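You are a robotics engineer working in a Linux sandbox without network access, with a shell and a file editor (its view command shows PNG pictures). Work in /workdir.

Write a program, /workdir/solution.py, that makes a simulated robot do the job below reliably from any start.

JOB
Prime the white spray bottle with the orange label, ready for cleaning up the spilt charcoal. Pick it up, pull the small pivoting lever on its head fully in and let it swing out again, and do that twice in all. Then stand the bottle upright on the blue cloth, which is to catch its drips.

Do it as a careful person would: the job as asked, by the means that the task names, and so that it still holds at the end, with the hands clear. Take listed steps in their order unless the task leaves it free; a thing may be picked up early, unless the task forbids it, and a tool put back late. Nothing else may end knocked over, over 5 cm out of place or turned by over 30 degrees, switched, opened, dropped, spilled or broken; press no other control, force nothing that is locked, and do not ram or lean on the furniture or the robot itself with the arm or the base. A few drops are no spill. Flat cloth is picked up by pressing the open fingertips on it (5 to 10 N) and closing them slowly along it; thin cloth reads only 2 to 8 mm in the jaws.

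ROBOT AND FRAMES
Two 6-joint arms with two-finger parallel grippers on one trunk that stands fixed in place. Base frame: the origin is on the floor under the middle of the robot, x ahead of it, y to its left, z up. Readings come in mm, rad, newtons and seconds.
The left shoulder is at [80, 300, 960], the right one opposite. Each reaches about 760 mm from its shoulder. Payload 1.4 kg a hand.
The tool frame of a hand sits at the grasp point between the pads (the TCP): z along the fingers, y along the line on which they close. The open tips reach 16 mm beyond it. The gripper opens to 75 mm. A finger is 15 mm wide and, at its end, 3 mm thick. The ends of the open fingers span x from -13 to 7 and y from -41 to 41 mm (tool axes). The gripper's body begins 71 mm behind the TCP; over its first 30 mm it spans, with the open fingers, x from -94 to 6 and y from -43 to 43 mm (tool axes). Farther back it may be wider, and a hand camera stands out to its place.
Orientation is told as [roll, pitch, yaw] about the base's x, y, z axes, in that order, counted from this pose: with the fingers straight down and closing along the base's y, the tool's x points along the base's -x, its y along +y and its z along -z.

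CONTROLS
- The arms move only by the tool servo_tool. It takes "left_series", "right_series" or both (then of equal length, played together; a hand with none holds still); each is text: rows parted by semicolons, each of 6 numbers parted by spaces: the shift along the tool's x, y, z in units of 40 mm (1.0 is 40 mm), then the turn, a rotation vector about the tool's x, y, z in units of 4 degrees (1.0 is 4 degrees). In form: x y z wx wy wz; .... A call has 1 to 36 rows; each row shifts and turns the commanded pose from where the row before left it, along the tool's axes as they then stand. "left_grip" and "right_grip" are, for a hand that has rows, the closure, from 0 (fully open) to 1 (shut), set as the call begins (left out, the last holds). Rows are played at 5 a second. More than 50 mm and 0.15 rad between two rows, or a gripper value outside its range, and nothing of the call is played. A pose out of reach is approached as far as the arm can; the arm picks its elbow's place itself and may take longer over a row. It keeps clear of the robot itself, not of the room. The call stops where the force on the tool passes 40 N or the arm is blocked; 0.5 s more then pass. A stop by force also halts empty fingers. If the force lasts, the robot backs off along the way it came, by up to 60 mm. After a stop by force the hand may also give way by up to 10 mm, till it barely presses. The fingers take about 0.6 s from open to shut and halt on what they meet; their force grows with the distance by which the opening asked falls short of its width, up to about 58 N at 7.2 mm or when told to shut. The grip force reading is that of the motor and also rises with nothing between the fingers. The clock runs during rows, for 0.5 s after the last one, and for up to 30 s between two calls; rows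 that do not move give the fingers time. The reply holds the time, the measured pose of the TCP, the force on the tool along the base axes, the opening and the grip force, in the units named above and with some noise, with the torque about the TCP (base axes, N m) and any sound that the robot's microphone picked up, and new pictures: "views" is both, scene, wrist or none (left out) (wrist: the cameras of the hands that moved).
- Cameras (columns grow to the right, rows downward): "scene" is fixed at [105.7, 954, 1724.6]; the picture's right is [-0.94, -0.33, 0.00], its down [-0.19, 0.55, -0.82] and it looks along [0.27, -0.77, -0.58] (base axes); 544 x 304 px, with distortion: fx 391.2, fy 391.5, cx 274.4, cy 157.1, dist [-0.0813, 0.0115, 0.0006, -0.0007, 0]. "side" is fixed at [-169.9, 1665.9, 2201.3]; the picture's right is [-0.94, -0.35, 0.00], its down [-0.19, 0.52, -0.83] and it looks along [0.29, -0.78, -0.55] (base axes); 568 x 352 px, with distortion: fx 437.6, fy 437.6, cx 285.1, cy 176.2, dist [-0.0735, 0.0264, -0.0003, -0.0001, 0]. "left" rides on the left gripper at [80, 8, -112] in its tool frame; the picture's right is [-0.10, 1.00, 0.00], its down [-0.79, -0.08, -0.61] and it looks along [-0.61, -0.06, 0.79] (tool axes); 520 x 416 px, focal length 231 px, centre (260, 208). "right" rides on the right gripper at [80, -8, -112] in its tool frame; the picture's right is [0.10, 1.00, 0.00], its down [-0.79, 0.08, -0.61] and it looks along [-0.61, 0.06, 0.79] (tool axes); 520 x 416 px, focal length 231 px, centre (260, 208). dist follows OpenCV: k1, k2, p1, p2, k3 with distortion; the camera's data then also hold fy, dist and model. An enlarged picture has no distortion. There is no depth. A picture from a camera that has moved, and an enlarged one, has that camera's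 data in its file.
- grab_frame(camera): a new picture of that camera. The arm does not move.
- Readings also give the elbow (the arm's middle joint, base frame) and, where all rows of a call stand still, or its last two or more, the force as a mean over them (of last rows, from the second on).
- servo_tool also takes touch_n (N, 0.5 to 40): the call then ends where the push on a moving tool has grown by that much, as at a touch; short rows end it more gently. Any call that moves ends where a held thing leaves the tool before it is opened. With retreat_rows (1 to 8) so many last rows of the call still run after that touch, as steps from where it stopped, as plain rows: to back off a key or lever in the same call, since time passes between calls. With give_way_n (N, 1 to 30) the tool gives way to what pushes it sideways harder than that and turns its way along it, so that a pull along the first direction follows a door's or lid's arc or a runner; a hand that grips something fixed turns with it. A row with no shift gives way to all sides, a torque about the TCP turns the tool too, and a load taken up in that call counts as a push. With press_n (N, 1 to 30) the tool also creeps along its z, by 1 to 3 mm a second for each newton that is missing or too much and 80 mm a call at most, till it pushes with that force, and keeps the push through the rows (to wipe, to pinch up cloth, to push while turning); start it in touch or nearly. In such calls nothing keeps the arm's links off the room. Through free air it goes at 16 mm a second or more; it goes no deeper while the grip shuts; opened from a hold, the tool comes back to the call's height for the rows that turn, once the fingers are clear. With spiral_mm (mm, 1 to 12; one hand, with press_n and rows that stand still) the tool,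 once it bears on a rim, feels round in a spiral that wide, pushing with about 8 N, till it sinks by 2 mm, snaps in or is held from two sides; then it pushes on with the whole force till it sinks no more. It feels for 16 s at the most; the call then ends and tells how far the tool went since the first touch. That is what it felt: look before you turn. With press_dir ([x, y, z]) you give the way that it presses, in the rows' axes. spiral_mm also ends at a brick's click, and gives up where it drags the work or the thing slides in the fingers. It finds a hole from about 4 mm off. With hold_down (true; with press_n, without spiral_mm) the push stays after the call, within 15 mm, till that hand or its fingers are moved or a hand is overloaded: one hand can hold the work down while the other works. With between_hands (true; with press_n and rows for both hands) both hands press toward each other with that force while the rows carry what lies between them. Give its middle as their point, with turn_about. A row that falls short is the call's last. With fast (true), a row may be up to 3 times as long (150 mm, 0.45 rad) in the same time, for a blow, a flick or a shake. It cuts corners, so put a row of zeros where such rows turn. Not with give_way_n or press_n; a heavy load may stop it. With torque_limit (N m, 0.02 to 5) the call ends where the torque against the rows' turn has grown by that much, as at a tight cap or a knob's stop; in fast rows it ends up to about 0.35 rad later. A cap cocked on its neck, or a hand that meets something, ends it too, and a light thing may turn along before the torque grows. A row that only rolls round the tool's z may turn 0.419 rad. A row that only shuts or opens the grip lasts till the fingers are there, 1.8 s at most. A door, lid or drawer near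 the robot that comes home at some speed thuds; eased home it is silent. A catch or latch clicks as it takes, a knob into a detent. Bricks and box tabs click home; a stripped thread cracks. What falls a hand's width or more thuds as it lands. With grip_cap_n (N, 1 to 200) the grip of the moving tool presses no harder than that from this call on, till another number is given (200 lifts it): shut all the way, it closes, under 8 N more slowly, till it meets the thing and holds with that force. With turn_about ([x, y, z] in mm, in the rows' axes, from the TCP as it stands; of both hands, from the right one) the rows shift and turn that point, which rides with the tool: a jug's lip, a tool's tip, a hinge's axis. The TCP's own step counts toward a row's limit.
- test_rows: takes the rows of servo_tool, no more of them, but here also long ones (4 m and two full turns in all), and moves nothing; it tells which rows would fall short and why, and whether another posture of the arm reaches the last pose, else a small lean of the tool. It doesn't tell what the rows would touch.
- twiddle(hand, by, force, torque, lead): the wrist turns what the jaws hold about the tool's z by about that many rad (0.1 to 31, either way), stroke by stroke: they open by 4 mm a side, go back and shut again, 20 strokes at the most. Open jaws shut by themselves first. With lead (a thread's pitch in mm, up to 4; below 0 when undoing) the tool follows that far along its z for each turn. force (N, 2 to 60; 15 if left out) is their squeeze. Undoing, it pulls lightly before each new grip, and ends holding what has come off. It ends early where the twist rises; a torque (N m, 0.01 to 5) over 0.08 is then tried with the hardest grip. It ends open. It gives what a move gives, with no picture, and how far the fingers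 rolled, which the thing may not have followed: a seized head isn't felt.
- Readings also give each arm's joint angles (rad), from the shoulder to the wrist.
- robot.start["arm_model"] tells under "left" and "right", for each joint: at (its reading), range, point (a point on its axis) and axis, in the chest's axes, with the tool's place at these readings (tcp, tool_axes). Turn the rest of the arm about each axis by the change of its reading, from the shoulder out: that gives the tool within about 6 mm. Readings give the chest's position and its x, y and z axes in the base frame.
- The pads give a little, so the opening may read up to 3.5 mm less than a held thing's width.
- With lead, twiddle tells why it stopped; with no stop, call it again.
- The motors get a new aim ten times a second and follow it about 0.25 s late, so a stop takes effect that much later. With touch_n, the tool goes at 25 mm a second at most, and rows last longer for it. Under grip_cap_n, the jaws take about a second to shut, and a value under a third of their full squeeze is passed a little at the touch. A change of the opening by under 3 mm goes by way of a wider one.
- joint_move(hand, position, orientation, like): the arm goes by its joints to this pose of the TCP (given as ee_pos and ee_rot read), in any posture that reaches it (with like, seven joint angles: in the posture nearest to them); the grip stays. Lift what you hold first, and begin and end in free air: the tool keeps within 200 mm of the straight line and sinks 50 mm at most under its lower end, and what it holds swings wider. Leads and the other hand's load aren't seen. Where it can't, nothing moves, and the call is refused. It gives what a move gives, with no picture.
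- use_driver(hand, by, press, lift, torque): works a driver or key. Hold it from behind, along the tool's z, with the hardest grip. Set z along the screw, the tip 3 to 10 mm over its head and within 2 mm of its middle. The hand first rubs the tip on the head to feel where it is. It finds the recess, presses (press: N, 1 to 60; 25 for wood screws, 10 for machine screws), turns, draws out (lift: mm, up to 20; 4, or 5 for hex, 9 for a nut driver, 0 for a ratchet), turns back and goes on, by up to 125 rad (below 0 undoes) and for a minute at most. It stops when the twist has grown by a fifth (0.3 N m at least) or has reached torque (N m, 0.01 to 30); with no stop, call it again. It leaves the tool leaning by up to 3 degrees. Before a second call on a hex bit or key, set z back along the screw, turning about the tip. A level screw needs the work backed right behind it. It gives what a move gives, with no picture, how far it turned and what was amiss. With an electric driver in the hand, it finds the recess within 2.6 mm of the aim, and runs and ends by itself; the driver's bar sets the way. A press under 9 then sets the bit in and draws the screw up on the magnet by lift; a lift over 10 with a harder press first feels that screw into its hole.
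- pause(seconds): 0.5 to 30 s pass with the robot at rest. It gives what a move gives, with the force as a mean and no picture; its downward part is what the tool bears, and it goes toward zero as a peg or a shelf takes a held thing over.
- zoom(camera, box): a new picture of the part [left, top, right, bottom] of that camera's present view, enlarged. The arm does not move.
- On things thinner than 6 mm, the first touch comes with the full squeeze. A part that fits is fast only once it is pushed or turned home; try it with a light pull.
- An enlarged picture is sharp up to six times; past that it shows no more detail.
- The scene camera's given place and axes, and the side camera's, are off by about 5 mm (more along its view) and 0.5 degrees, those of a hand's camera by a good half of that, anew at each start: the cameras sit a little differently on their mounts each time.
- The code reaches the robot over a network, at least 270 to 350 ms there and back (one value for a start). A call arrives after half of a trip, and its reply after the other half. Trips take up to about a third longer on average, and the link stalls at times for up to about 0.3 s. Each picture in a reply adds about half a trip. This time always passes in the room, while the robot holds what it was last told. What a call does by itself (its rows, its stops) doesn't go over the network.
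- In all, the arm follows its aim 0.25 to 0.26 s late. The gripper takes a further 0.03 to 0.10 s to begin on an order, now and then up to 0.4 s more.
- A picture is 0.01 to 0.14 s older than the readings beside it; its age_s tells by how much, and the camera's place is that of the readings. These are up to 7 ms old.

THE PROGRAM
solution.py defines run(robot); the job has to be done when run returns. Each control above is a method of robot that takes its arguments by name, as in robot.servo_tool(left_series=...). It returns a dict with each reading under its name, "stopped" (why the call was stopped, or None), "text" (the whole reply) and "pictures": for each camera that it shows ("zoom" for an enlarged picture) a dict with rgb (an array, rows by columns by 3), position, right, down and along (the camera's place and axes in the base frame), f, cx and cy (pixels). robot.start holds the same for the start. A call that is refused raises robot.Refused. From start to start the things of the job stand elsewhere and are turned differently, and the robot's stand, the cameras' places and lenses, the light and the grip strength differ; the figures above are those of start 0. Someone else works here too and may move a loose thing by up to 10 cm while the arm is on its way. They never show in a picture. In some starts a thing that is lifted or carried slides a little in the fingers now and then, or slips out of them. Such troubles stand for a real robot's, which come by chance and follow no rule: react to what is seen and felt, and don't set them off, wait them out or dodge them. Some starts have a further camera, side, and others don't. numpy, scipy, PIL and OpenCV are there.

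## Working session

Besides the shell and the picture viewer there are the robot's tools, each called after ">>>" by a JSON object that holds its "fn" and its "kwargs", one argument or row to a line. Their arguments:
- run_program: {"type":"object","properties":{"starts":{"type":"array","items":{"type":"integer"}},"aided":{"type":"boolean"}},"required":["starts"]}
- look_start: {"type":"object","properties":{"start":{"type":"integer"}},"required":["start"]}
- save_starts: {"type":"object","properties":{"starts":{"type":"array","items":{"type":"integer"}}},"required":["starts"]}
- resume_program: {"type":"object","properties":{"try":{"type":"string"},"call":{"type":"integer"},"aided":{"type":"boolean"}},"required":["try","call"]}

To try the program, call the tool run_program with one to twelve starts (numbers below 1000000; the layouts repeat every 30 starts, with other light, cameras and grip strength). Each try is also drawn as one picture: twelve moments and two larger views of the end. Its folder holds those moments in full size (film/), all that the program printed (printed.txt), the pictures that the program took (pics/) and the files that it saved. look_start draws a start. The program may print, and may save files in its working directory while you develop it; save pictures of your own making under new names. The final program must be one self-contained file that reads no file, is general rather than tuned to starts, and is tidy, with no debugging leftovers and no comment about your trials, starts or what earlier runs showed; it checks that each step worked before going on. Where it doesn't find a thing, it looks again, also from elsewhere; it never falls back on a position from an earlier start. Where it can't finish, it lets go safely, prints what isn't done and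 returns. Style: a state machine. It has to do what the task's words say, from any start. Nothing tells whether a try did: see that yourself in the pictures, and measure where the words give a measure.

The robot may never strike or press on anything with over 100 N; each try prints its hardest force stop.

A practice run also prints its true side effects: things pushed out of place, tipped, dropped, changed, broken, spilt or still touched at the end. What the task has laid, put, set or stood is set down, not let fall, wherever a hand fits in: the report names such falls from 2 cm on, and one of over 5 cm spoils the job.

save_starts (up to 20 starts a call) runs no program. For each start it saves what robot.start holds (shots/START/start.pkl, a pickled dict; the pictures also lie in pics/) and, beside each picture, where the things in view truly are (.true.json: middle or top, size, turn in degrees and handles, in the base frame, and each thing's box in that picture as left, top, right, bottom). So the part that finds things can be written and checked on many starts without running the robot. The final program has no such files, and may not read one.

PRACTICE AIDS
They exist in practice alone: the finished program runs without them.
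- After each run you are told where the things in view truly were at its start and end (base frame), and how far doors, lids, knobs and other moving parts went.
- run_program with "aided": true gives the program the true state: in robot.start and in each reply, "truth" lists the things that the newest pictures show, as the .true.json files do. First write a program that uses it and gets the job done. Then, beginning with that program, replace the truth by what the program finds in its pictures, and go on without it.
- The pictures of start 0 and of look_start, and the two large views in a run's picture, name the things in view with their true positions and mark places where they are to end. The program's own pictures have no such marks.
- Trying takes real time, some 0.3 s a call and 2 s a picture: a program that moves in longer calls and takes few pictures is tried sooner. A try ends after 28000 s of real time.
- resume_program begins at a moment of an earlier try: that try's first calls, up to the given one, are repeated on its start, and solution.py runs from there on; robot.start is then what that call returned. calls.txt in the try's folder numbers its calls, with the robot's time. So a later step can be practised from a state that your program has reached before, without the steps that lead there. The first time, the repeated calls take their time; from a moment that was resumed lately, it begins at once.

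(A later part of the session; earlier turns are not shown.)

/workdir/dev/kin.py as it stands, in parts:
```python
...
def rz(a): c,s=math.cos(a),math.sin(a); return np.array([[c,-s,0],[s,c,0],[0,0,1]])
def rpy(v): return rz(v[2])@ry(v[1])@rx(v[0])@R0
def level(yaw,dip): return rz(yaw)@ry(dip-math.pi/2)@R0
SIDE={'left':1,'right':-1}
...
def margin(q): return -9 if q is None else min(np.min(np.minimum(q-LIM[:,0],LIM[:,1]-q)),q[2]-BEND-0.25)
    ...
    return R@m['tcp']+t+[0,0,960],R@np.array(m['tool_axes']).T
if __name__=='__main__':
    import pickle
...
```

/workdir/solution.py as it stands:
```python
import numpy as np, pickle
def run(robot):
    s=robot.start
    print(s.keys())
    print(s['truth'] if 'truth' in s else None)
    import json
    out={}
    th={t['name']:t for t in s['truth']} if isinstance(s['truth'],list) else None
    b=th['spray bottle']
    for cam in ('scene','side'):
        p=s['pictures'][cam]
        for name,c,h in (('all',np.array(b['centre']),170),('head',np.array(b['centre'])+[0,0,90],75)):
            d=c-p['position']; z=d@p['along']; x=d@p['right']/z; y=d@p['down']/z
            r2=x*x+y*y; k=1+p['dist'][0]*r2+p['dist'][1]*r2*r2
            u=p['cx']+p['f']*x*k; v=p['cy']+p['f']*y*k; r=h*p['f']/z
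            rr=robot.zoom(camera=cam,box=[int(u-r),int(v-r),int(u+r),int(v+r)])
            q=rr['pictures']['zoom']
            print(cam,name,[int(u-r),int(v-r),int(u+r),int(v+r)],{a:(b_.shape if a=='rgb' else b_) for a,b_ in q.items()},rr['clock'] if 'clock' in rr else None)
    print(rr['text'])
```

```bash
cd /workdir; cat > dev/exp1_body.py <<'E'
import pickle
class Arm:
    def __init__(s,robot):
        s.r=robot; s.last=robot.start; s.cmd={h:s.pose(h) for h in SIDE}; s.log=[]
    def pose(s,h): return np.array(s.last[h+'_ee_pos'],float),rpy(s.last[h+'_ee_rot'])
    def rows(s,h,p,R,step=30,ang=0.12):
        p0,Ra=s.cmd[h]; rv=Rot.from_matrix(Ra.T@R).as_rotvec()
        n=max(1,int(np.ceil(max(np.linalg.norm(p-p0)/step,np.linalg.norm(rv)/ang))))
        out=[]
        for i in range(n):
            Ri=Ra@Rot.from_rotvec(rv*i/n).as_matrix()
            out.append(np.r_[Ri.T@(p-p0)/n/40,np.degrees(rv/n)/4])
        return out
    def go(s,h,p,R,**k):
        p=np.array(p,float)
        rows=s.rows(h,p,R)
        s.last=s.r.servo_tool(**{h+'_series':'; '.join(' '.join('%.5f'%v for v in r) for r in rows)},**k)
        s.cmd[h]=(p,R); a,b=s.pose(h)
        print(h,'err',np.round(a-p,1),np.round(np.degrees(Rot.from_matrix(b@R.T).as_rotvec()),1),s.last['stopped'],s.last[h+'_wrist_force'],s.last['clock'])
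        return s.last
def zoom_at(robot,cam,p,c,h):
    d=np.array(c)-p['position']; z=d@p['along']; x=d@p['right']/z; y=d@p['down']/z
    r2=x*x+y*y; k=1+p['dist'][0]*r2+p['dist'][1]*r2*r2
    u=p['cx']+p['f']*x*k; v=p['cy']+p['f']*y*k; r=h*p['f']/z
    return robot.zoom(camera=cam,box=[int(u-r),int(v-r),int(u+r),int(v+r)])
def run(robot):
    a=Arm(robot); S=robot.start['pictures']
    p,R=a.cmd['left']
    for i in range(3): a.go('left',p,R)
    a.go('left',p+[-30,0,200],R)
    for i in range(2): a.go('left',p+[-30,0,200],R)
    p,R=a.cmd['right']
    a.go('right',p+[-30,0,200],R)
    a.go('right',[450,-330,1100],level(0,0))
    a.go('right',[450,-330,1100],level(0,0))
    a.go('left',[480,200,1100],level(0,0),views='both')
    print(a.last['text'])
    zoom_at(robot,'scene',S['scene'],[400,200,1100],130)
    zoom_at(robot,'side',S['side'],[400,200,1100],130)
    a.go('left',[480,200,1100],level(0,0)@rz(np.pi/2),views='both')
    zoom_at(robot,'scene',S['scene'],[400,200,1100],130)
    a.go('left',[480,200,1100],level(0,0))
    a.go('left',[480,200,1100],level(0,np.pi/2),views='both')
    zoom_at(robot,'scene',S['scene'],[480,200,1170],130)
    zoom_at(robot,'side',S['side'],[480,200,1170],130)
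    print(robot.test_rows(left_series='0 0 -10 0 0 0')['text'])
E
sed '/^if __name__/,$d' dev/kin.py > dev/kin_lib.py; cat dev/kin_lib.py dev/exp1_body.py > solution.py
```

```text
(no output)
```

>>> {"fn": "run_program", "kwargs": {
  "starts": [25],
  "aided": true
}}

```text
start 25: the program ran to its end; ended at 32 s after 19 calls; force stops 0; side effects: none; picture: runs/004_start25/film.png
truly, at the start (base frame, mm): spray bottle middle [643.0, -144.0, 1045.0], turned 171.0 degrees; spray bottle trigger middle [680.0, -150.0, 1135.0], turned to -0.0 degrees (shut 0.0, open 20.0); face cloth middle [572.0, 78.0, 913.0], its own corners [[441.0, 199.0, 913.0], [449.0, -44.0, 914.0], [695.0, -37.0, 913.0], [687.0, 205.0, 914.0]], 100% lying open; pill box's Monday lid middle [422.0, 446.0, 784.0], turned to -0.0 degrees (shut 0.0, open 125.0); pill box's Tuesday lid middle [448.0, 445.0, 784.0], turned to -0.0 degrees (shut 0.0, open 125.0); pill box's Wednesday lid middle [474.0, 443.0, 784.0], turned to -0.0 degrees (shut 0.0, open 125.0); pill box's Thursday lid middle [500.0, 441.0, 784.0], turned to -0.0 degrees (shut 0.0, open 125.0); pill box middle [500.0, 442.0, 771.0], turned -4.0 degrees; pill box's Friday lid middle [526.0, 439.0, 784.0], turned to -0.0 degrees (shut 0.0, open 125.0); pill box's Saturday lid middle [552.0, 437.0, 784.0], turned to -0.0 degrees (shut 0.0, open 125.0); pill box's Sunday lid middle [578.0, 436.0, 784.0], turned to -0.0 degrees (shut 0.0, open 125.0); kitchen scale tare button middle [450.0, 581.0, 779.0], slid to -0.0 (shut 0.0, open 2.0); kitchen scale middle [540.0, 630.0, 769.0], turned -94.0 degrees; top sink unit drawer middle [626.0, 2.0, 779.0], slid to 0.0 (shut 0.0, open 475.0)
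truly, at the end (base frame, mm): spray bottle middle [643.0, -144.0, 1045.0], turned 171.0 degrees; spray bottle trigger middle [680.0, -150.0, 1135.0], turned to -0.0 degrees (shut 0.0, open 20.0); face cloth middle [572.0, 78.0, 913.0], its own corners [[441.0, 199.0, 913.0], [449.0, -44.0, 914.0], [695.0, -37.0, 913.0], [687.0, 205.0, 914.0]], 100% lying open; pill box's Friday lid middle [526.0, 439.0, 784.0], turned to -0.0 degrees (shut 0.0, open 125.0); pill box's Thursday lid middle [500.0, 441.0, 784.0], turned to -0.0 degrees (shut 0.0, open 125.0); pill box's Saturday lid middle [552.0, 437.0, 784.0], turned to -0.0 degrees (shut 0.0, open 125.0); pill box's Wednesday lid middle [474.0, 443.0, 784.0], turned to -0.0 degrees (shut 0.0, open 125.0); pill box's Sunday lid middle [578.0, 436.0, 784.0], turned to -0.0 degrees (shut 0.0, open 125.0); pill box's Tuesday lid middle [448.0, 445.0, 784.0], turned to -0.0 degrees (shut 0.0, open 125.0); pill box's Monday lid middle [422.0, 446.0, 784.0], turned to -0.0 degrees (shut 0.0, open 125.0); pill box middle [500.0, 442.0, 771.0], turned -4.0 degrees; tumbler middle [798.0, -20.0, 956.0], turned -90.0 degrees
truly, parts that move: spray bottle trigger turns from 0 (shut) to 20 (open) degrees: -0 at the start, -0 to -0 on the way, -0 at the end; pill box's Monday lid turns from 0 (shut) to 125 (open) degrees: -0 at the start, -0 to -0 on the way, -0 at the end; pill box's Tuesday lid turns from 0 (shut) to 125 (open) degrees: -0 at the start, -0 to -0 on the way, -0 at the end; pill box's Wednesday lid turns from 0 (shut) to 125 (open) degrees: -0 at the start, -0 to -0 on the way, -0 at the end; pill box's Thursday lid turns from 0 (shut) to 125 (open) degrees: -0 at the start, -0 to -0 on the way, -0 at the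 end; pill box's Friday lid turns from 0 (shut) to 125 (open) degrees: -0 at the start, -0 to -0 on the way, -0 at the end; pill box's Saturday lid turns from 0 (shut) to 125 (open) degrees: -0 at the start, -0 to -0 on the way, -0 at the end; pill box's Sunday lid turns from 0 (shut) to 125 (open) degrees: -0 at the start, -0 to -0 on the way, -0 at the end
left err [ 0.  -0.1  0. ] [0. 0. 0.] None [0.4, -0.2, 0.2] 0.9
left err [ 0.  -0.1  0. ] [0. 0. 0.] None [-0.4, -0.1, 0.2] 1.9
left err [ 0.  -0.1  0. ] [0. 0. 0.] None [-0.1, 0.7, 0.7] 2.9
left err [  8.4  -0.6 -52.1] [0.  0.6 0. ] None [0.8, -0.1, -1.2] 4.9
left err [  8.4  -0.5 -52.1] [0.  0.6 0. ] None [0.2, -1.1, -0.3] 6.0
left err [  8.5  -0.5 -52. ] [0.  0.6 0. ] None [-0.4, -0.2, -1.3] 7.0
right err [  7.7  -0.7 -53.4] [ 0.   0.9 -0.1] None [0.4, -0.4, -2.6] 9.0
right err [  7.3   1.8 -43.4] [-0.4 -0.2 -0.1] None [2.6, 0.1, 2.4] 12.6
right err [  7.3   1.6 -43.4] [-0.3 -0.2 -0.1] None [0.7, 1.4, 1.6] 13.6
left err [  8.6   1.3 -42.7] [-0.3 -0.5 -0.2] None [0.1, 1.2, 3.0] 17.2
clock: 17.2
left_ee_pos: [488.6, 201.3, 1057.3]
left_ee_rot: [-2.669, -1.561, 2.665]
left_wrist_force: [0.1, 1.2, 3.0]
left_torque: [-0.06, 0.13, -0.06]
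left_opening: 75.0
left_gripper_force: 0.1
left_joint angles: [0.358, -0.131, 0.0, 2.45, -0.759, 1.927, 0.002]
left_elbow: [46.0, 304.9, 1220.0]
right_ee_pos: [457.2, -328.4, 1056.2]
right_ee_rot: [-2.005, -1.564, 2.004]
right_wrist_force: [0.3, 0.4, 2.4]
right_torque: [-0.01, 0.03, -0.04]
right_opening: 75.0
right_gripper_force: 0.1
right_joint angles: [-0.12, -0.344, 0.0, 2.602, -0.691, 1.452, -0.007]
right_elbow: [-9.0, -291.4, 1209.5]
left joints allow a turn about the tool's z of: [1.92, -1.92]
chest position: [0.0, 0.0, 960.0]
chest axes: [[1.0, 0.0, 0.0], [0.0, 1.0, 0.0], [0.0, 0.0, 1.0]]
left err [  8.7   0.5 -45.9] [-0.4 -0.4 -0.2] None [3.6, -0.4, 1.1] 22.2
left err [  9.6  -1.9 -49.5] [ 0.3 -0.2 -0.1] None [2.7, -2.0, -0.8] 26.6
left err [ 18.7  -4.4 -48.6] [ -0.6 -21.8  -0.3] None [-10.4, 2.1, -8.2] 29.8
left hand would fall short: row 1 (row 1: joint 4 at its end (1 is at the shoulder); short by 398.0 mm and 0.0 rad; no clear posture reaches the last pose from here)
```

```bash
cd /workdir; ls runs/004_start25/pics/*.png; python3 -c "
import glob,numpy as np,cv2
fs=sorted(glob.glob('runs/004_start25/pics/*zoom*.png'))
ims=[cv2.resize(cv2.imread(f),(816,460),interpolation=cv2.INTER_CUBIC) for f in fs]
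ims=[(255*(i/255.)**0.6).astype('u1') for i in ims]
l=cv2.imread(sorted(glob.glob('runs/004_start25/pics/*left.png'))[1]); z=np.zeros_like(ims[0]); z[:416,:520]=l
cv2.imwrite('dev/v.png',np.vstack([np.hstack(ims[:2]),np.hstack(ims[2:4]),np.hstack([ims[4],z])]))
"
```

```text
runs/004_start25/pics/000_left.png
runs/004_start25/pics/000_right.png
runs/004_start25/pics/000_scene.png
runs/004_start25/pics/000_side.png
runs/004_start25/pics/012_left.png
runs/004_start25/pics/012_scene.png
runs/004_start25/pics/013_zoom.png
runs/004_start25/pics/014_zoom.png
runs/004_start25/pics/015_left.png
runs/004_start25/pics/015_scene.png
runs/004_start25/pics/016_zoom.png
runs/004_start25/pics/018_left.png
runs/004_start25/pics/018_scene.png
runs/004_start25/pics/019_zoom.png
runs/004_start25/pics/020_zoom.png
```

View /workdir/dev/v.png

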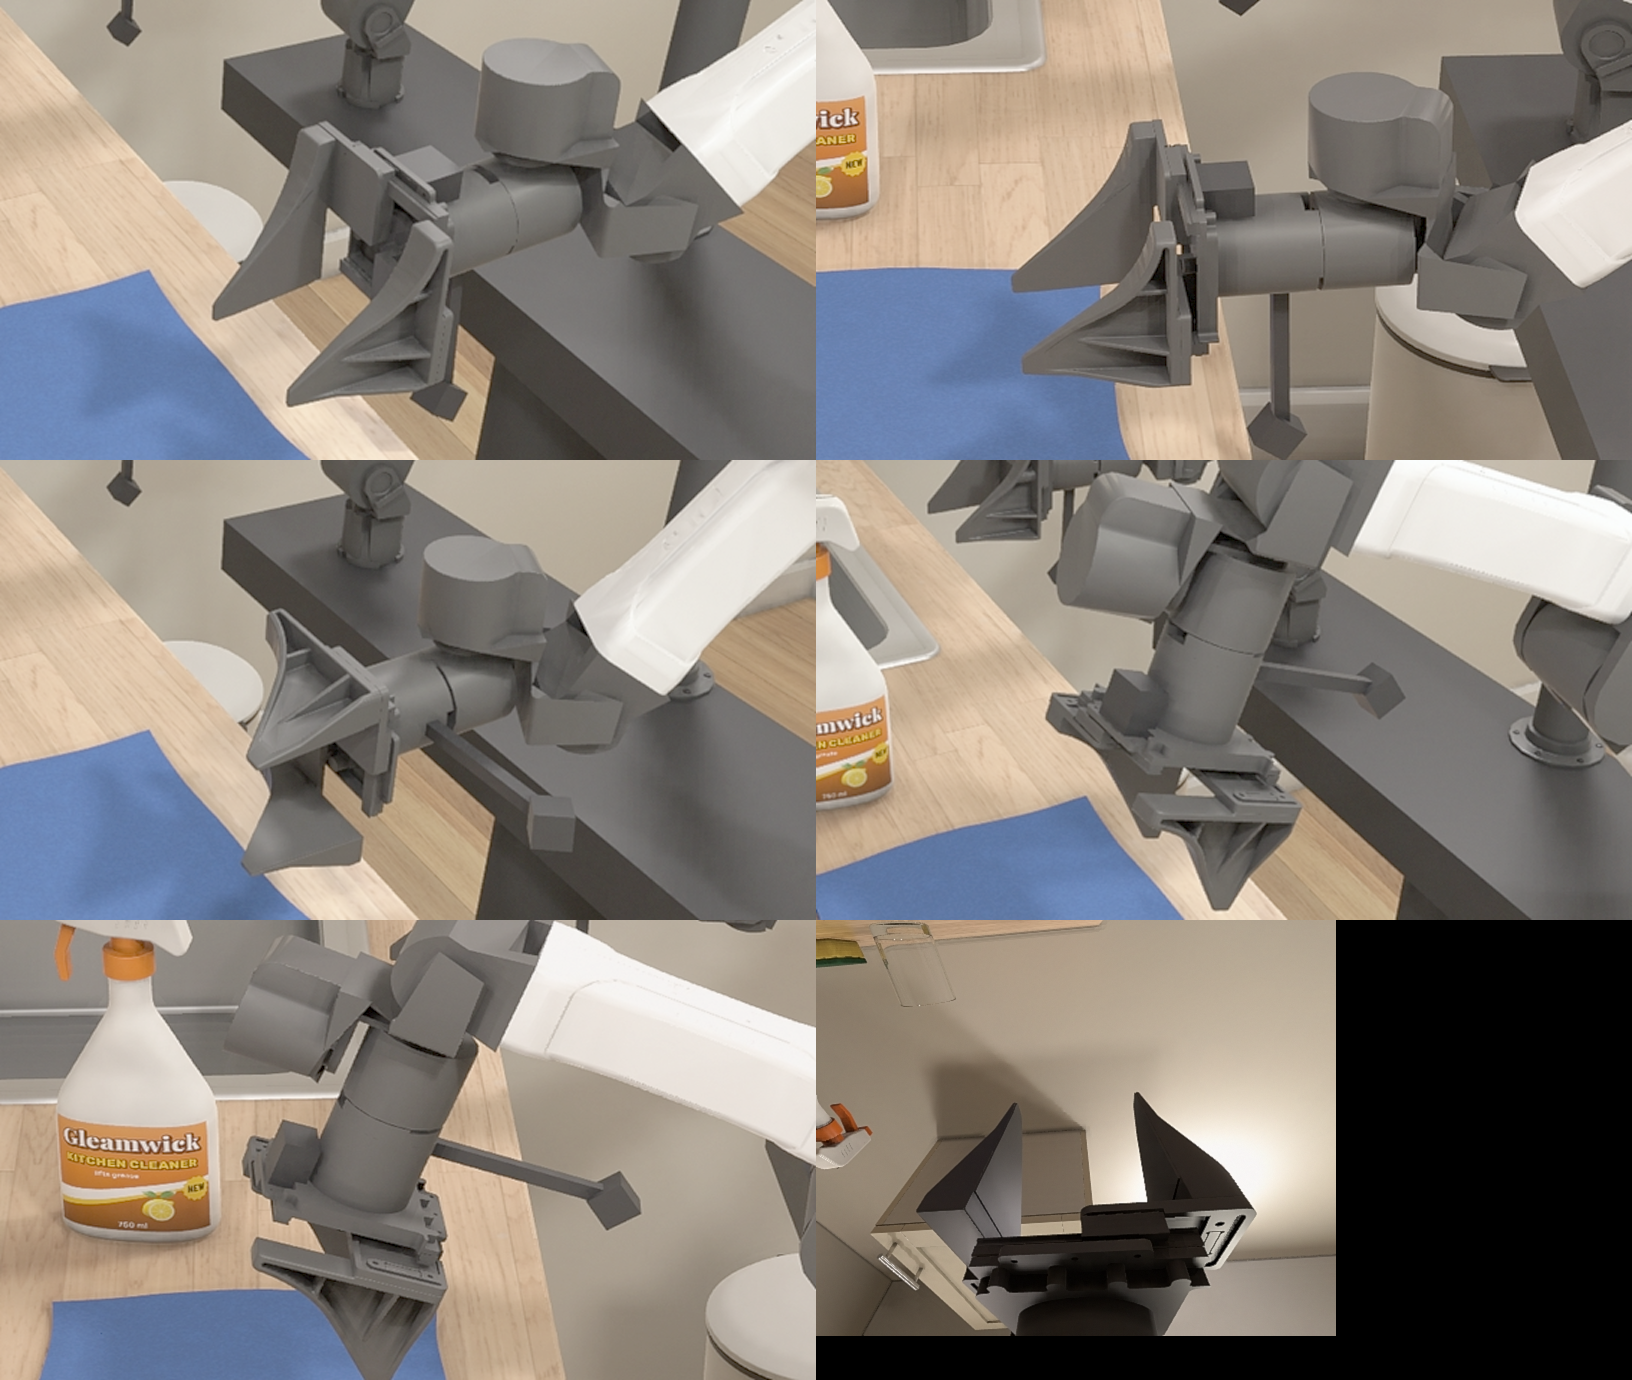

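```bash
cd /workdir; cat > dev/rect2.py <<'E'
import json,cv2,numpy as np,sys
sys.path.insert(0,'dev'); from kin_lib import *
def rect(f,O,eu,ev,u0,u1,z0,z1,s,gam=0.6):
    p=json.load(open(f+'.json')); im=cv2.imread(f+'.png'); im=(255*(im/255.)**gam).astype('u1')
    U,Z=np.meshgrid(np.arange(u0,u1,1/s),np.arange(z1,z0,-1/s))
    P=O+U[...,None]*eu+Z[...,None]*ev-p['position']
    z=P@p['along']; x=p['cx']+p['f']*(P@p['right'])/z; y=p['cy']+p['f']*(P@p['down'])/z
    o=cv2.remap(im,x.astype('f4'),y.astype('f4'),cv2.INTER_CUBIC); g=o.copy()
    for u in range(int(np.ceil(u0/10))*10,u1,10):
        cv2.line(g,(int((u-u0)*s),0),(int((u-u0)*s),9999),(255,100,0),1); cv2.putText(o,str(u),(int((u-u0)*s)+2,12),0,0.35,(0,0,255),1)
    for u in range(int(np.ceil(z0/10))*10,z1,10):
        cv2.line(g,(0,int((z1-u)*s)),(9999,int((z1-u)*s)),(255,100,0),1); cv2.putText(o,str(u),(2,int((z1-u)*s)-2),0,0.35,(0,0,255),1)
    return cv2.addWeighted(o,.6,g,.4,0)
if __name__=='__main__':
    p=np.array([488.6,201.3,1057.3]); R=rpy([-2.669,-1.561,2.665])
    a=rect('runs/004_start25/pics/014_zoom',p-37.5*R[:,1],R[:,2],-R[:,0],-120,40,-30,120,5)
    b=rect('runs/004_start25/pics/014_zoom',p,R[:,2],-R[:,0],-260,40,-110,190,2.5)
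    cv2.imwrite('dev/v.png',np.hstack([a,b]))
E
python3 dev/rect2.py
```

```text
(no output)
```

View /workdir/dev/v.png

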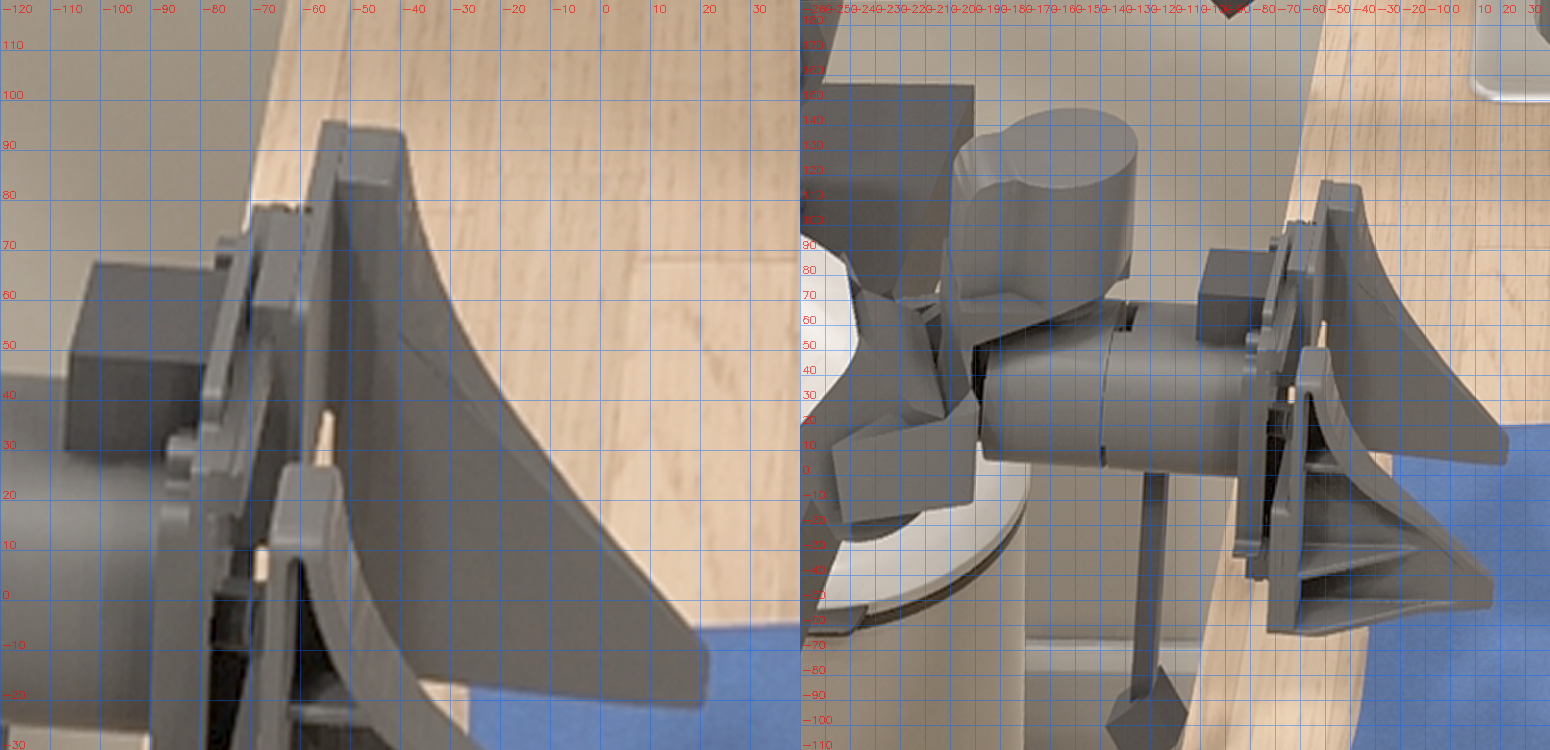

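```bash
cd /workdir; cat > dev/cover.py <<'E'
import sys,json,glob; sys.path.insert(0,'dev'); from kin_lib import *
def lay(i):
    th={}
    for f in glob.glob(f'shots/{i}/pics/*.true.json'):
        for t in json.load(open(f))['things']: th.setdefault(t['name'],t)
    b=th['spray bottle']; return np.array(b['centre'][:2]),np.radians(b['yaw']+180),np.array(th['face cloth']['centre'][:2])
def best(c,n,z,dips,devs,lift=40):
    out=[]
    for h in SIDE:
        for back in (1,0):
            for dev in devs:
                for dip in dips:
                    R=level(n+(0 if back else np.pi)+np.radians(dev),np.radians(dip)); p=np.r_[c,z]
                    m=min(margin(ik(h,p-R[:,2]*d+[0,0,l],R)) for d,l in ((0,0),(80,0),(0,lift)))
                    if m>0.12: out.append((abs(dev),-round(float(m),2),h[0],'back' if back else 'front',dip,dev))
    return sorted(out)
if __name__=='__main__':
  for i in range(30):
    c,n,cl=lay(i)
    o=best(c,n,1162,(0,10,20,30),(0,10,-10,20,-20,30,-30,40,-40))
    b=best(c,n,985,(15,20),(0,10,-10,20,-20,30,-30,40,-40))
    h=[x for x in o if x[2]!=o[0][2]][:1] if o else []
    print(i,c,round(np.degrees(n))%360,cl,'head',o[:1],h,'body',b[:1])
  for h in SIDE:
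    for cl in ((672,128),(622,178),(572,178),(522,78)):
      for off in (0,30,50,70):
        sh=np.array([80,300*SIDE[h]]); d=(sh-cl)/np.linalg.norm(sh-cl); c=cl+off*d
        print(h,cl,off,[round(float(margin(ik(h,np.r_[c,1162+60],level(math.atan2(-d[1],-d[0]),np.radians(dip))))),2) for dip in (-10,0,10,20)],end=' | ')
      print()
E
python3 dev/cover.py
```

```text
0 [ 583. -126.] 28 [572.  78.] head [(0, -1.05, 'r', 'back', 0, 0)] [] body [(0, -0.94, 'r', 'back', 20, 0)]
1 [ 674. -135.] 40 [522. 178.] head [(0, -0.41, 'r', 'back', 0, 0)] [] body [(0, -0.79, 'r', 'back', 15, 0)]
2 [ 550. -242.] 13 [672. 128.] head [(0, -1.06, 'r', 'back', 10, 0)] [] body [(0, -0.72, 'r', 'back', 20, 0)]
3 [ 648. -121.] 74 [522.  78.] head [(20, -0.39, 'r', 'back', 0, -20)] [] body [(10, -0.44, 'r', 'back', 15, -10)]
4 [ 644. -200.] 355 [622. 178.] head [(0, -0.82, 'r', 'back', 0, 0)] [] body [(0, -1.03, 'r', 'back', 15, 0)]
5 [ 539. -223.] 6 [672. 128.] head [(0, -1.1, 'r', 'back', 10, 0)] [] body [(0, -0.69, 'r', 'back', 20, 0)]
6 [ 411. -227.] 336 [522. 128.] head [(0, -0.43, 'r', 'back', 20, 0)] [(0, -0.3, 'l', 'back', 0, 0)] body [(0, -0.71, 'l', 'back', 15, 0)]
7 [613. -88.] 36 [572. 128.] head [(0, -0.82, 'r', 'back', 0, 0)] [] body [(0, -1.03, 'r', 'back', 15, 0)]
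8 [442. -65.] 205 [572. 178.] head [(0, -1.04, 'r', 'front', 10, 0)] [(20, -0.29, 'l', 'front', 10, -20)] body [(0, -0.59, 'r', 'front', 20, 0)]
9 [613. -77.] 57 [522. 128.] head [(0, -0.58, 'r', 'back', 0, 0)] [] body [(0, -0.71, 'r', 'back', 20, 0)]
10 [ 575. -208.] 209 [572. 128.] head [(0, -0.94, 'r', 'front', 0, 0)] [] body [(0, -0.9, 'r', 'front', 20, 0)]
11 [ 538. -137.] 174 [572.  78.] head [(0, -0.79, 'r', 'front', 10, 0)] [(10, -0.25, 'l', 'front', 0, -10)] body [(0, -0.87, 'r', 'front', 20, 0)]
12 [ 531. -176.] 322 [572. 178.] head [(0, -0.24, 'l', 'back', 0, 0)] [(0, -0.2, 'r', 'back', 10, 0)] body [(0, -0.67, 'l', 'back', 15, 0)]
13 [ 471. -215.] 131 [572.  78.] head [(0, -0.38, 'l', 'front', 0, 0)] [(10, -0.16, 'r', 'front', 10, 10)] body [(0, -0.76, 'l', 'front', 15, 0)]
14 [ 640. -114.] 179 [522. 128.] head [(0, -0.69, 'r', 'front', 0, 0)] [] body [(0, -1.02, 'r', 'front', 15, 0)]
15 [ 553. -285.] 151 [572.  78.] head [(0, -0.63, 'r', 'front', 10, 0)] [] body [(0, -0.73, 'r', 'front', 20, 0)]
16 [558. -78.] 146 [572. 128.] head [(0, -0.66, 'l', 'front', 0, 0)] [(10, -0.25, 'r', 'front', 0, 10)] body [(0, -0.99, 'l', 'front', 15, 0)]
17 [ 524. -162.] 202 [572. 128.] head [(0, -1.1, 'r', 'front', 10, 0)] [(40, -0.14, 'l', 'front', 0, -40)] body [(0, -0.69, 'r', 'front', 20, 0)]
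18 [502. -53.] 5 [522. 178.] head [(0, -0.81, 'r', 'back', 10, 0)] [(0, -0.36, 'l', 'back', 0, 0)] body [(0, -0.89, 'r', 'back', 20, 0)]
19 [ 580. -153.] 148 [572. 178.] head [(0, -0.3, 'r', 'front', 10, 0)] [] body [(0, -0.48, 'l', 'front', 15, 0)]
20 [ 502. -191.] 179 [622. 178.] head [(0, -1.03, 'r', 'front', 10, 0)] [(30, -0.25, 'l', 'front', 0, -30)] body [(0, -0.65, 'r', 'front', 20, 0)]
21 [ 707. -132.] 29 [522. 128.] head [(0, -0.18, 'r', 'back', 0, 0)] [] body [(0, -0.64, 'r', 'back', 15, 0)]
22 [ 458. -144.] 85 [572. 178.] head [(0, -0.32, 'l', 'front', 0, 0)] [(20, -0.4, 'r', 'back', 20, -20)] body [(0, -0.5, 'l', 'front', 20, 0)]
23 [ 454. -175.] 268 [572. 128.] head [(0, -0.24, 'l', 'back', 0, 0)] [(20, -0.16, 'r', 'front', 10, -20)] body [(0, -0.54, 'l', 'back', 15, 0)]
24 [650. -94.] 353 [522. 178.] head [(0, -0.49, 'r', 'back', 0, 0)] [] body [(0, -0.85, 'r', 'back', 15, 0)]
25 [ 643. -144.] 351 [572.  78.] head [(0, -0.68, 'r', 'back', 0, 0)] [] body [(0, -0.92, 'r', 'back', 15, 0)]
26 [ 495. -222.] 35 [522. 128.] head [(0, -0.81, 'r', 'back', 20, 0)] [] body [(0, -0.7, 'r', 'back', 20, 0)]
27 [ 509. -214.] 265 [572.  78.] head [(20, -0.16, 'r', 'front', 10, -20)] [] body [(20, -0.35, 'l', 'back', 15, 20)]
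28 [507. -63.] 275 [572. 178.] head [(0, -0.32, 'l', 'back', 0, 0)] [(20, -0.3, 'r', 'front', 10, -20)] body [(0, -0.5, 'l', 'back', 20, 0)]
29 [ 606. -100.] 35 [572. 128.] head [(0, -0.88, 'r', 'back', 0, 0)] [] body [(0, -1.09, 'r', 'back', 20, 0)]
left (672, 128) 0 [0.73, 0.46, -9.0, -9.0] | left (672, 128) 30 [0.91, 0.68, 0.29, -9.0] | left (672, 128) 50 [1.02, 0.8, 0.47, -9.0] | left (672, 128) 70 [1.12, 0.91, 0.6, 0.04] | 
left (622, 178) 0 [1.07, 0.86, 0.54, -9.0] | left (622, 178) 30 [1.13, 1.0, 0.72, 0.29] | left (622, 178) 50 [1.12, 1.09, 0.83, 0.45] | left (622, 178) 70 [1.12, 1.17, 0.91, 0.57] | 
left (572, 178) 0 [1.12, 1.08, 0.82, 0.44] | left (572, 178) 30 [1.12, 1.2, 0.95, 0.62] | left (572, 178) 50 [1.1, 1.27, 1.03, 0.72] | left (572, 178) 70 [1.04, 1.23, 1.09, 0.8] | 
left (522, 78) 0 [1.12, 1.14, 0.88, 0.53] | left (522, 78) 30 [1.12, 1.25, 1.0, 0.69] | left (522, 78) 50 [1.06, 1.25, 1.07, 0.78] | left (522, 78) 70 [1.0, 1.19, 1.14, 0.85] | 
right (672, 128) 0 [-9.0, -9.0, -9.0, -9.0] | right (672, 128) 30 [-9.0, -9.0, -9.0, -9.0] | right (672, 128) 50 [0.13, -9.0, -9.0, -9.0] | right (672, 128) 70 [0.39, -9.0, -9.0, -9.0] | 
right (622, 178) 0 [-9.0, -9.0, -9.0, -9.0] | right (622, 178) 30 [-0.21, -9.0, -9.0, -9.0] | right (622, 178) 50 [0.27, -9.0, -9.0, -9.0] | right (622, 178) 70 [0.48, 0.07, -9.0, -9.0] | 
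right (572, 178) 0 [0.07, -9.0, -9.0, -9.0] | right (572, 178) 30 [0.46, 0.01, -9.0, -9.0] | right (572, 178) 50 [0.62, 0.31, -9.0, -9.0] | right (572, 178) 70 [0.76, 0.5, -0.17, -9.0] | 
right (522, 78) 0 [0.96, 0.73, 0.37, -9.0] | right (522, 78) 30 [1.11, 0.9, 0.6, 0.02] | right (522, 78) 50 [1.13, 1.0, 0.71, 0.27] | right (522, 78) 70 [1.12, 1.08, 0.82, 0.44] | 
```

```bash
cd /workdir; cat > dev/exp2_body.py <<'E'
import pickle
class Arm:
    def __init__(s,robot):
        s.r=robot; s.last=robot.start
    def pose(s,h): return np.array(s.last[h+'_ee_pos'],float),rpy(s.last[h+'_ee_rot'])
    def q(s,h): return np.delete(s.last[h+'_joint angles'],2)
    def follow(s,h,poses,**k):
        rows=[]
        for (p0,Ra),(p1,Rb) in zip(poses,poses[1:]):
            rows.append(np.r_[Ra.T@(p1-p0)/40,np.degrees(Rot.from_matrix(Ra.T@Rb).as_rotvec())/4])
        for i in range(0,len(rows),36):
            s.last=s.r.servo_tool(**{h+'_series':'; '.join(' '.join('%.5f'%v for v in r) for r in rows[i:i+36])},**k)
        a,b=s.pose(h); p,R=poses[-1]
        print(h,'err',np.round(a-p,1),np.round(np.degrees(Rot.from_matrix(b@R.T).as_rotvec()),1),s.last['stopped'],s.last['clock'])
    def line(s,h,p,R,**k):
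        p0,Ra=s.pose(h); rv=Rot.from_matrix(Ra.T@R).as_rotvec()
        n=max(1,int(np.ceil(max(np.linalg.norm(p-p0)/30,np.linalg.norm(rv)/.12))))
        s.follow(h,[(p0+(p-p0)*i/n,Ra@Rot.from_rotvec(rv*i/n).as_matrix()) for i in range(n+1)],**k)
    def swing(s,h,p,R,**k):
        q0=s.q(h); q1=ik(h,p,R); n=int(np.abs(q1-q0).sum()/0.1)+2
        s.follow(h,[fk(h,q0+(q1-q0)*i/n)[:2] for i in range(n+1)],**k)
def zoom_at(robot,cam,p,c,h):
    d=np.array(c)-p['position']; z=d@p['along']; x=d@p['right']/z; y=d@p['down']/z
    r2=x*x+y*y; k=1+p['dist'][0]*r2+p['dist'][1]*r2*r2
    u=p['cx']+p['f']*x*k; v=p['cy']+p['f']*y*k; r=h*p['f']/z
    return robot.zoom(camera=cam,box=[int(u-r),int(v-r),int(u+r),int(v+r)])
def run(robot):
    a=Arm(robot); S=robot.start['pictures']
    b=[t for t in robot.start['truth'] if t['name']=='spray bottle'][0]; c=np.array(b['centre'])
    for cam in ('scene','side'): zoom_at(robot,cam,S[cam],c,160)
    for h,views in (('right',((5,0,255,130),(5,10,255,60),(25,0,255,130),(45,15,200,150),(65,-20,200,130),(80,10,200,130))),('left',((-20,0,255,130),(-45,15,200,150),(-65,-20,200,130),(-85,-10,200,90)))):
        p,R=a.pose(h)
        a.line(h,np.r_[p[0]-20,p[1],1020],R)
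        home=(np.array([330,300*SIDE[h],1150.]),level(0,0))
        a.swing(h,*home)
        for yaw,dip,z,d in views:
            R=level(np.radians(yaw),np.radians(dip)); p=np.r_[c[:2],910+z]-d*level(np.radians(yaw),0)[:,2]
            if margin(ik(h,p,R))<0.05: print('skip',h,yaw); continue
            a.swing(h,p,R,views='wrist')
        a.line(h,p-R[:,2]*60,R)
        a.swing(h,*home)
E
cat dev/kin_lib.py dev/exp2_body.py > solution.py
```

```text
(no output)
```

>>> {"fn": "run_program", "kwargs": {
  "starts": [18,8],
  "aided": true
}}

```text
start 18: the program ran to its end; ended at 117 s after 25 calls; force stops 0; side effects: none; picture: runs/005_start18/film.png
truly, at the start (base frame, mm): spray bottle middle [502.0, -53.0, 1045.0], turned -175.0 degrees; spray bottle trigger middle [539.0, -50.0, 1135.0], turned to -0.0 degrees (shut 0.0, open 20.0); face cloth middle [522.0, 178.0, 913.0], its own corners [[391.0, 299.0, 913.0], [399.0, 56.0, 914.0], [645.0, 63.0, 913.0], [637.0, 305.0, 914.0]], 100% lying open; pill box's Monday lid middle [372.0, 546.0, 784.0], turned to -0.0 degrees (shut 0.0, open 125.0); pill box's Tuesday lid middle [398.0, 545.0, 784.0], turned to -0.0 degrees (shut 0.0, open 125.0); pill box's Wednesday lid middle [424.0, 543.0, 784.0], turned to -0.0 degrees (shut 0.0, open 125.0); pill box's Thursday lid middle [450.0, 541.0, 784.0], turned to -0.0 degrees (shut 0.0, open 125.0); pill box's Friday lid middle [476.0, 539.0, 784.0], turned to -0.0 degrees (shut 0.0, open 125.0); pill box middle [450.0, 542.0, 771.0], turned -4.0 degrees; pill box's Saturday lid middle [502.0, 537.0, 784.0], turned to -0.0 degrees (shut 0.0, open 125.0); pill box's Sunday lid middle [528.0, 536.0, 784.0], turned to -0.0 degrees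 (shut 0.0, open 125.0); top sink unit drawer middle [576.0, 102.0, 779.0], slid to 0.0 (shut 0.0, open 475.0)
truly, at the end (base frame, mm): spray bottle middle [502.0, -53.0, 1045.0], turned -175.0 degrees; spray bottle trigger middle [539.0, -50.0, 1135.0], turned to -0.0 degrees (shut 0.0, open 20.0); face cloth middle [522.0, 178.0, 913.0], its own corners [[391.0, 299.0, 913.0], [399.0, 56.0, 914.0], [645.0, 63.0, 913.0], [637.0, 305.0, 914.0]], 100% lying open
truly, parts that move: spray bottle trigger turns from 0 (shut) to 20 (open) degrees: -0 at the start, -0 to -0 on the way, -0 at the end; pill box's Monday lid turns from 0 (shut) to 125 (open) degrees: -0 at the start, -0 to -0 on the way, -0 at the end; pill box's Tuesday lid turns from 0 (shut) to 125 (open) degrees: -0 at the start, -0 to -0 on the way, -0 at the end; pill box's Wednesday lid turns from 0 (shut) to 125 (open) degrees: -0 at the start, -0 to -0 on the way, -0 at the end; pill box's Thursday lid turns from 0 (shut) to 125 (open) degrees: -0 at the start, -0 to -0 on the way, -0 at the end; pill box's Friday lid turns from 0 (shut) to 125 (open) degrees: -0 at the start, -0 to -0 on the way, -0 at the end; pill box's Saturday lid turns from 0 (shut) to 125 (open) degrees: -0 at the start, -0 to -0 on the way, -0 at the end; pill box's Sunday lid turns from 0 (shut) to 125 (open) degrees: -0 at the start, -0 to -0 on the way, -0 at the end
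right err [2.3 0.5 0. ] [ 0.2  0.2 -0.2] None 1.9
right err [-3.6 -1.7  1.9] [-0.7  0.1  0. ] None 12.6
right err [-0.1  0.1 -4.2] [-0.  -0.  -0.1] None 20.5
right err [0.2 0.2 5.4] [ 0.2 -0.7  0.1] None 24.9
right err [1.5 1.7 0.4] [ 0.3  0.6 -0.3] None 30.4
right err [-0.  -1.2 -0.9] [ 0.  -0.6  0.3] None 35.7
skip right 65
right err [-0.5  1.8  2.5] [-0.6 -0.  -0.3] None 46.9
right err [ 4.9 28.3 -6.1] [-0.4  0.2 -0.4] None 48.3
right err [ 0.6 -0.5 -0.5] [ 0.6 -0.2  0.3] None 65.5
left err [ 2.   0.5 -0.2] [0.  0.3 0.1] None 66.6
left err [-4.8  0.6  0.3] [ 0.  -0.1  0. ] None 74.2
left err [ 0.1  1.6 -4.9] [0.1 0.4 0. ] None 82.1
left err [ 4.2 -4.7  8.1] [-0.7 -1.6  0.2] None 87.1
left err [-2.2  1.4  0.9] [ 0.4  0.2 -0.1] None 96.4
left err [-2.1 -0.1 -1.7] [-0.3 -0.4 -0. ] None 101.0
left err [ 3.  -0.9  1.6] [0.4 0.4 0.3] None 102.4
left err [2.3 1.5 0.8] [-0.3 -0.2 -1. ] None 116.3

start 8: the program ran to its end; ended at 114 s after 24 calls; force stops 0; side effects: none; picture: runs/005_start8/film.png
truly, at the start (base frame, mm): spray bottle middle [442.0, -65.0, 1045.0], turned 25.0 degrees; spray bottle trigger middle [408.0, -80.0, 1135.0], turned to -0.0 degrees (shut 0.0, open 20.0); face cloth middle [572.0, 178.0, 913.0], its own corners [[441.0, 299.0, 913.0], [449.0, 56.0, 914.0], [695.0, 63.0, 913.0], [687.0, 305.0, 914.0]], 100% lying open; pill box's Monday lid middle [422.0, 546.0, 784.0], turned to -0.0 degrees (shut 0.0, open 125.0); pill box's Tuesday lid middle [448.0, 545.0, 784.0], turned to -0.0 degrees (shut 0.0, open 125.0); pill box's Wednesday lid middle [474.0, 543.0, 784.0], turned to -0.0 degrees (shut 0.0, open 125.0); pill box's Thursday lid middle [500.0, 541.0, 784.0], turned to -0.0 degrees (shut 0.0, open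 125.0); pill box middle [500.0, 542.0, 771.0], turned -4.0 degrees; pill box's Friday lid middle [526.0, 539.0, 784.0], turned to -0.0 degrees (shut 0.0, open 125.0); pill box's Saturday lid middle [552.0, 537.0, 784.0], turned to -0.0 degrees (shut 0.0, open 125.0); pill box's Sunday lid middle [578.0, 536.0, 784.0], turned to -0.0 degrees (shut 0.0, open 125.0); top sink unit drawer middle [626.0, 102.0, 779.0], slid to 0.0 (shut 0.0, open 475.0)
truly, at the end (base frame, mm): spray bottle middle [442.0, -65.0, 1045.0], turned 25.0 degrees; spray bottle trigger middle [408.0, -80.0, 1135.0], turned to -0.0 degrees (shut 0.0, open 20.0); face cloth middle [572.0, 178.0, 913.0], its own corners [[441.0, 299.0, 913.0], [449.0, 56.0, 914.0], [695.0, 63.0, 913.0], [687.0, 305.0, 914.0]], 100% lying open
truly, parts that move: spray bottle trigger turns from 0 (shut) to 20 (open) degrees: -0 at the start, -0 to -0 on the way, -0 at the end; pill box's Monday lid turns from 0 (shut) to 125 (open) degrees: -0 at the start, -0 to -0 on the way, -0 at the end; pill box's Tuesday lid turns from 0 (shut) to 125 (open) degrees: -0 at the start, -0 to -0 on the way, -0 at the end; pill box's Wednesday lid turns from 0 (shut) to 125 (open) degrees: -0 at the start, -0 to -0 on the way, -0 at the end; pill box's Thursday lid turns from 0 (shut) to 125 (open) degrees: -0 at the start, -0 to -0 on the way, -0 at the end; pill box's Friday lid turns from 0 (shut) to 125 (open) degrees: -0 at the start, -0 to -0 on the way, -0 at the end; pill box's Saturday lid turns from 0 (shut) to 125 (open) degrees: -0 at the start, -0 to -0 on the way, -0 at the end; pill box's Sunday lid turns from 0 (shut) to 125 (open) degrees: -0 at the start, -0 to -0 on the way, -0 at the end
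right err [ 0.4  0.2 -2. ] [-0.   0.8  0. ] None 2.7
right err [-3.  -0.6  2. ] [ 0.1 -0.8 -0.1] None 10.1
right err [-0.7 -1.3 -4.8] [-0.5  0.1  0.4] None 17.9
right err [-0.1  0.6  3.9] [ 0.1 -0.9 -0.4] None 22.5
right err [1.7 0.  2.2] [ 0.5  0.6 -0.2] None 27.7
right err [ 1.3  0.5 -2.6] [-0.1  0.1  0.3] None 33.2
skip right 65
right err [-1.1  1.7  0. ] [-0.9 -0.2  0.2] None 45.2
right err [ 6.3 44.8 -9. ] [-0.5  0.1 -0.1] None 46.4
right err [ 0.2 -1.2  1.7] [ 0.4 -0.1  0. ] None 62.0
left err [-0.5 -0.2 -4.6] [-0.1  0.9  0. ] None 63.9
left err [-2.   1.   5.2] [-0.  -0.6  0.2] None 71.3
left err [-1.7  2.  -5.1] [ 0.2  0.1 -0.2] None 80.5
left err [ 1.7 -5.   5.9] [-0.5 -0.8 -0.1] None 85.9
left err [-0.6  1.4  1.7] [-0.1 -0.2  0.1] None 95.5
left err [-2.7  0.1 -2.8] [ 0.3  0.3 -0.2] None 99.9
left err [3.8 0.1 3.8] [-0.1 -0.5  0.3] None 101.4
left err [ 0.1 -1.5  0.7] [-0.   0.  -0.7] None 114.1
```

```bash
cd /workdir; cat > dev/mont.py <<'E'
import sys,cv2,numpy as np,os
def mont(fs,out,cols=4,w=420,flip=True,ims=None):
    if ims is None: ims=[cv2.imread(f) for f in fs]
    o=[]
    for f,im in zip(fs,ims):
        if flip and ('left' in os.path.basename(f) or 'right' in os.path.basename(f)): im=im[::-1,::-1]
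        h=int(w*0.8); s=min(w/im.shape[1],h/im.shape[0]); im=cv2.resize(im,None,fx=s,fy=s,interpolation=cv2.INTER_AREA if s<1 else cv2.INTER_CUBIC)
        z=np.zeros((h,w,3),'u1'); z[:im.shape[0],:im.shape[1]]=im[:h,:w]; cv2.putText(z,f.replace('runs/','').replace('pics/','').replace('.png','')[-40:],(3,12),0,0.4,(0,255,255),1); o.append(z)
    while len(o)%cols: o.append(o[0]*0)
    cv2.imwrite(out,np.vstack([np.hstack(o[i:i+cols]) for i in range(0,len(o),cols)]))
if __name__=='__main__': mont(sys.argv[3:],'dev/v.png',int(sys.argv[1]),int(sys.argv[2]))
E
python3 dev/mont.py 5 380 $(ls runs/005_start*/pics/0*{left,right}.png | grep -v 000_)
```

```text
(no output)
```

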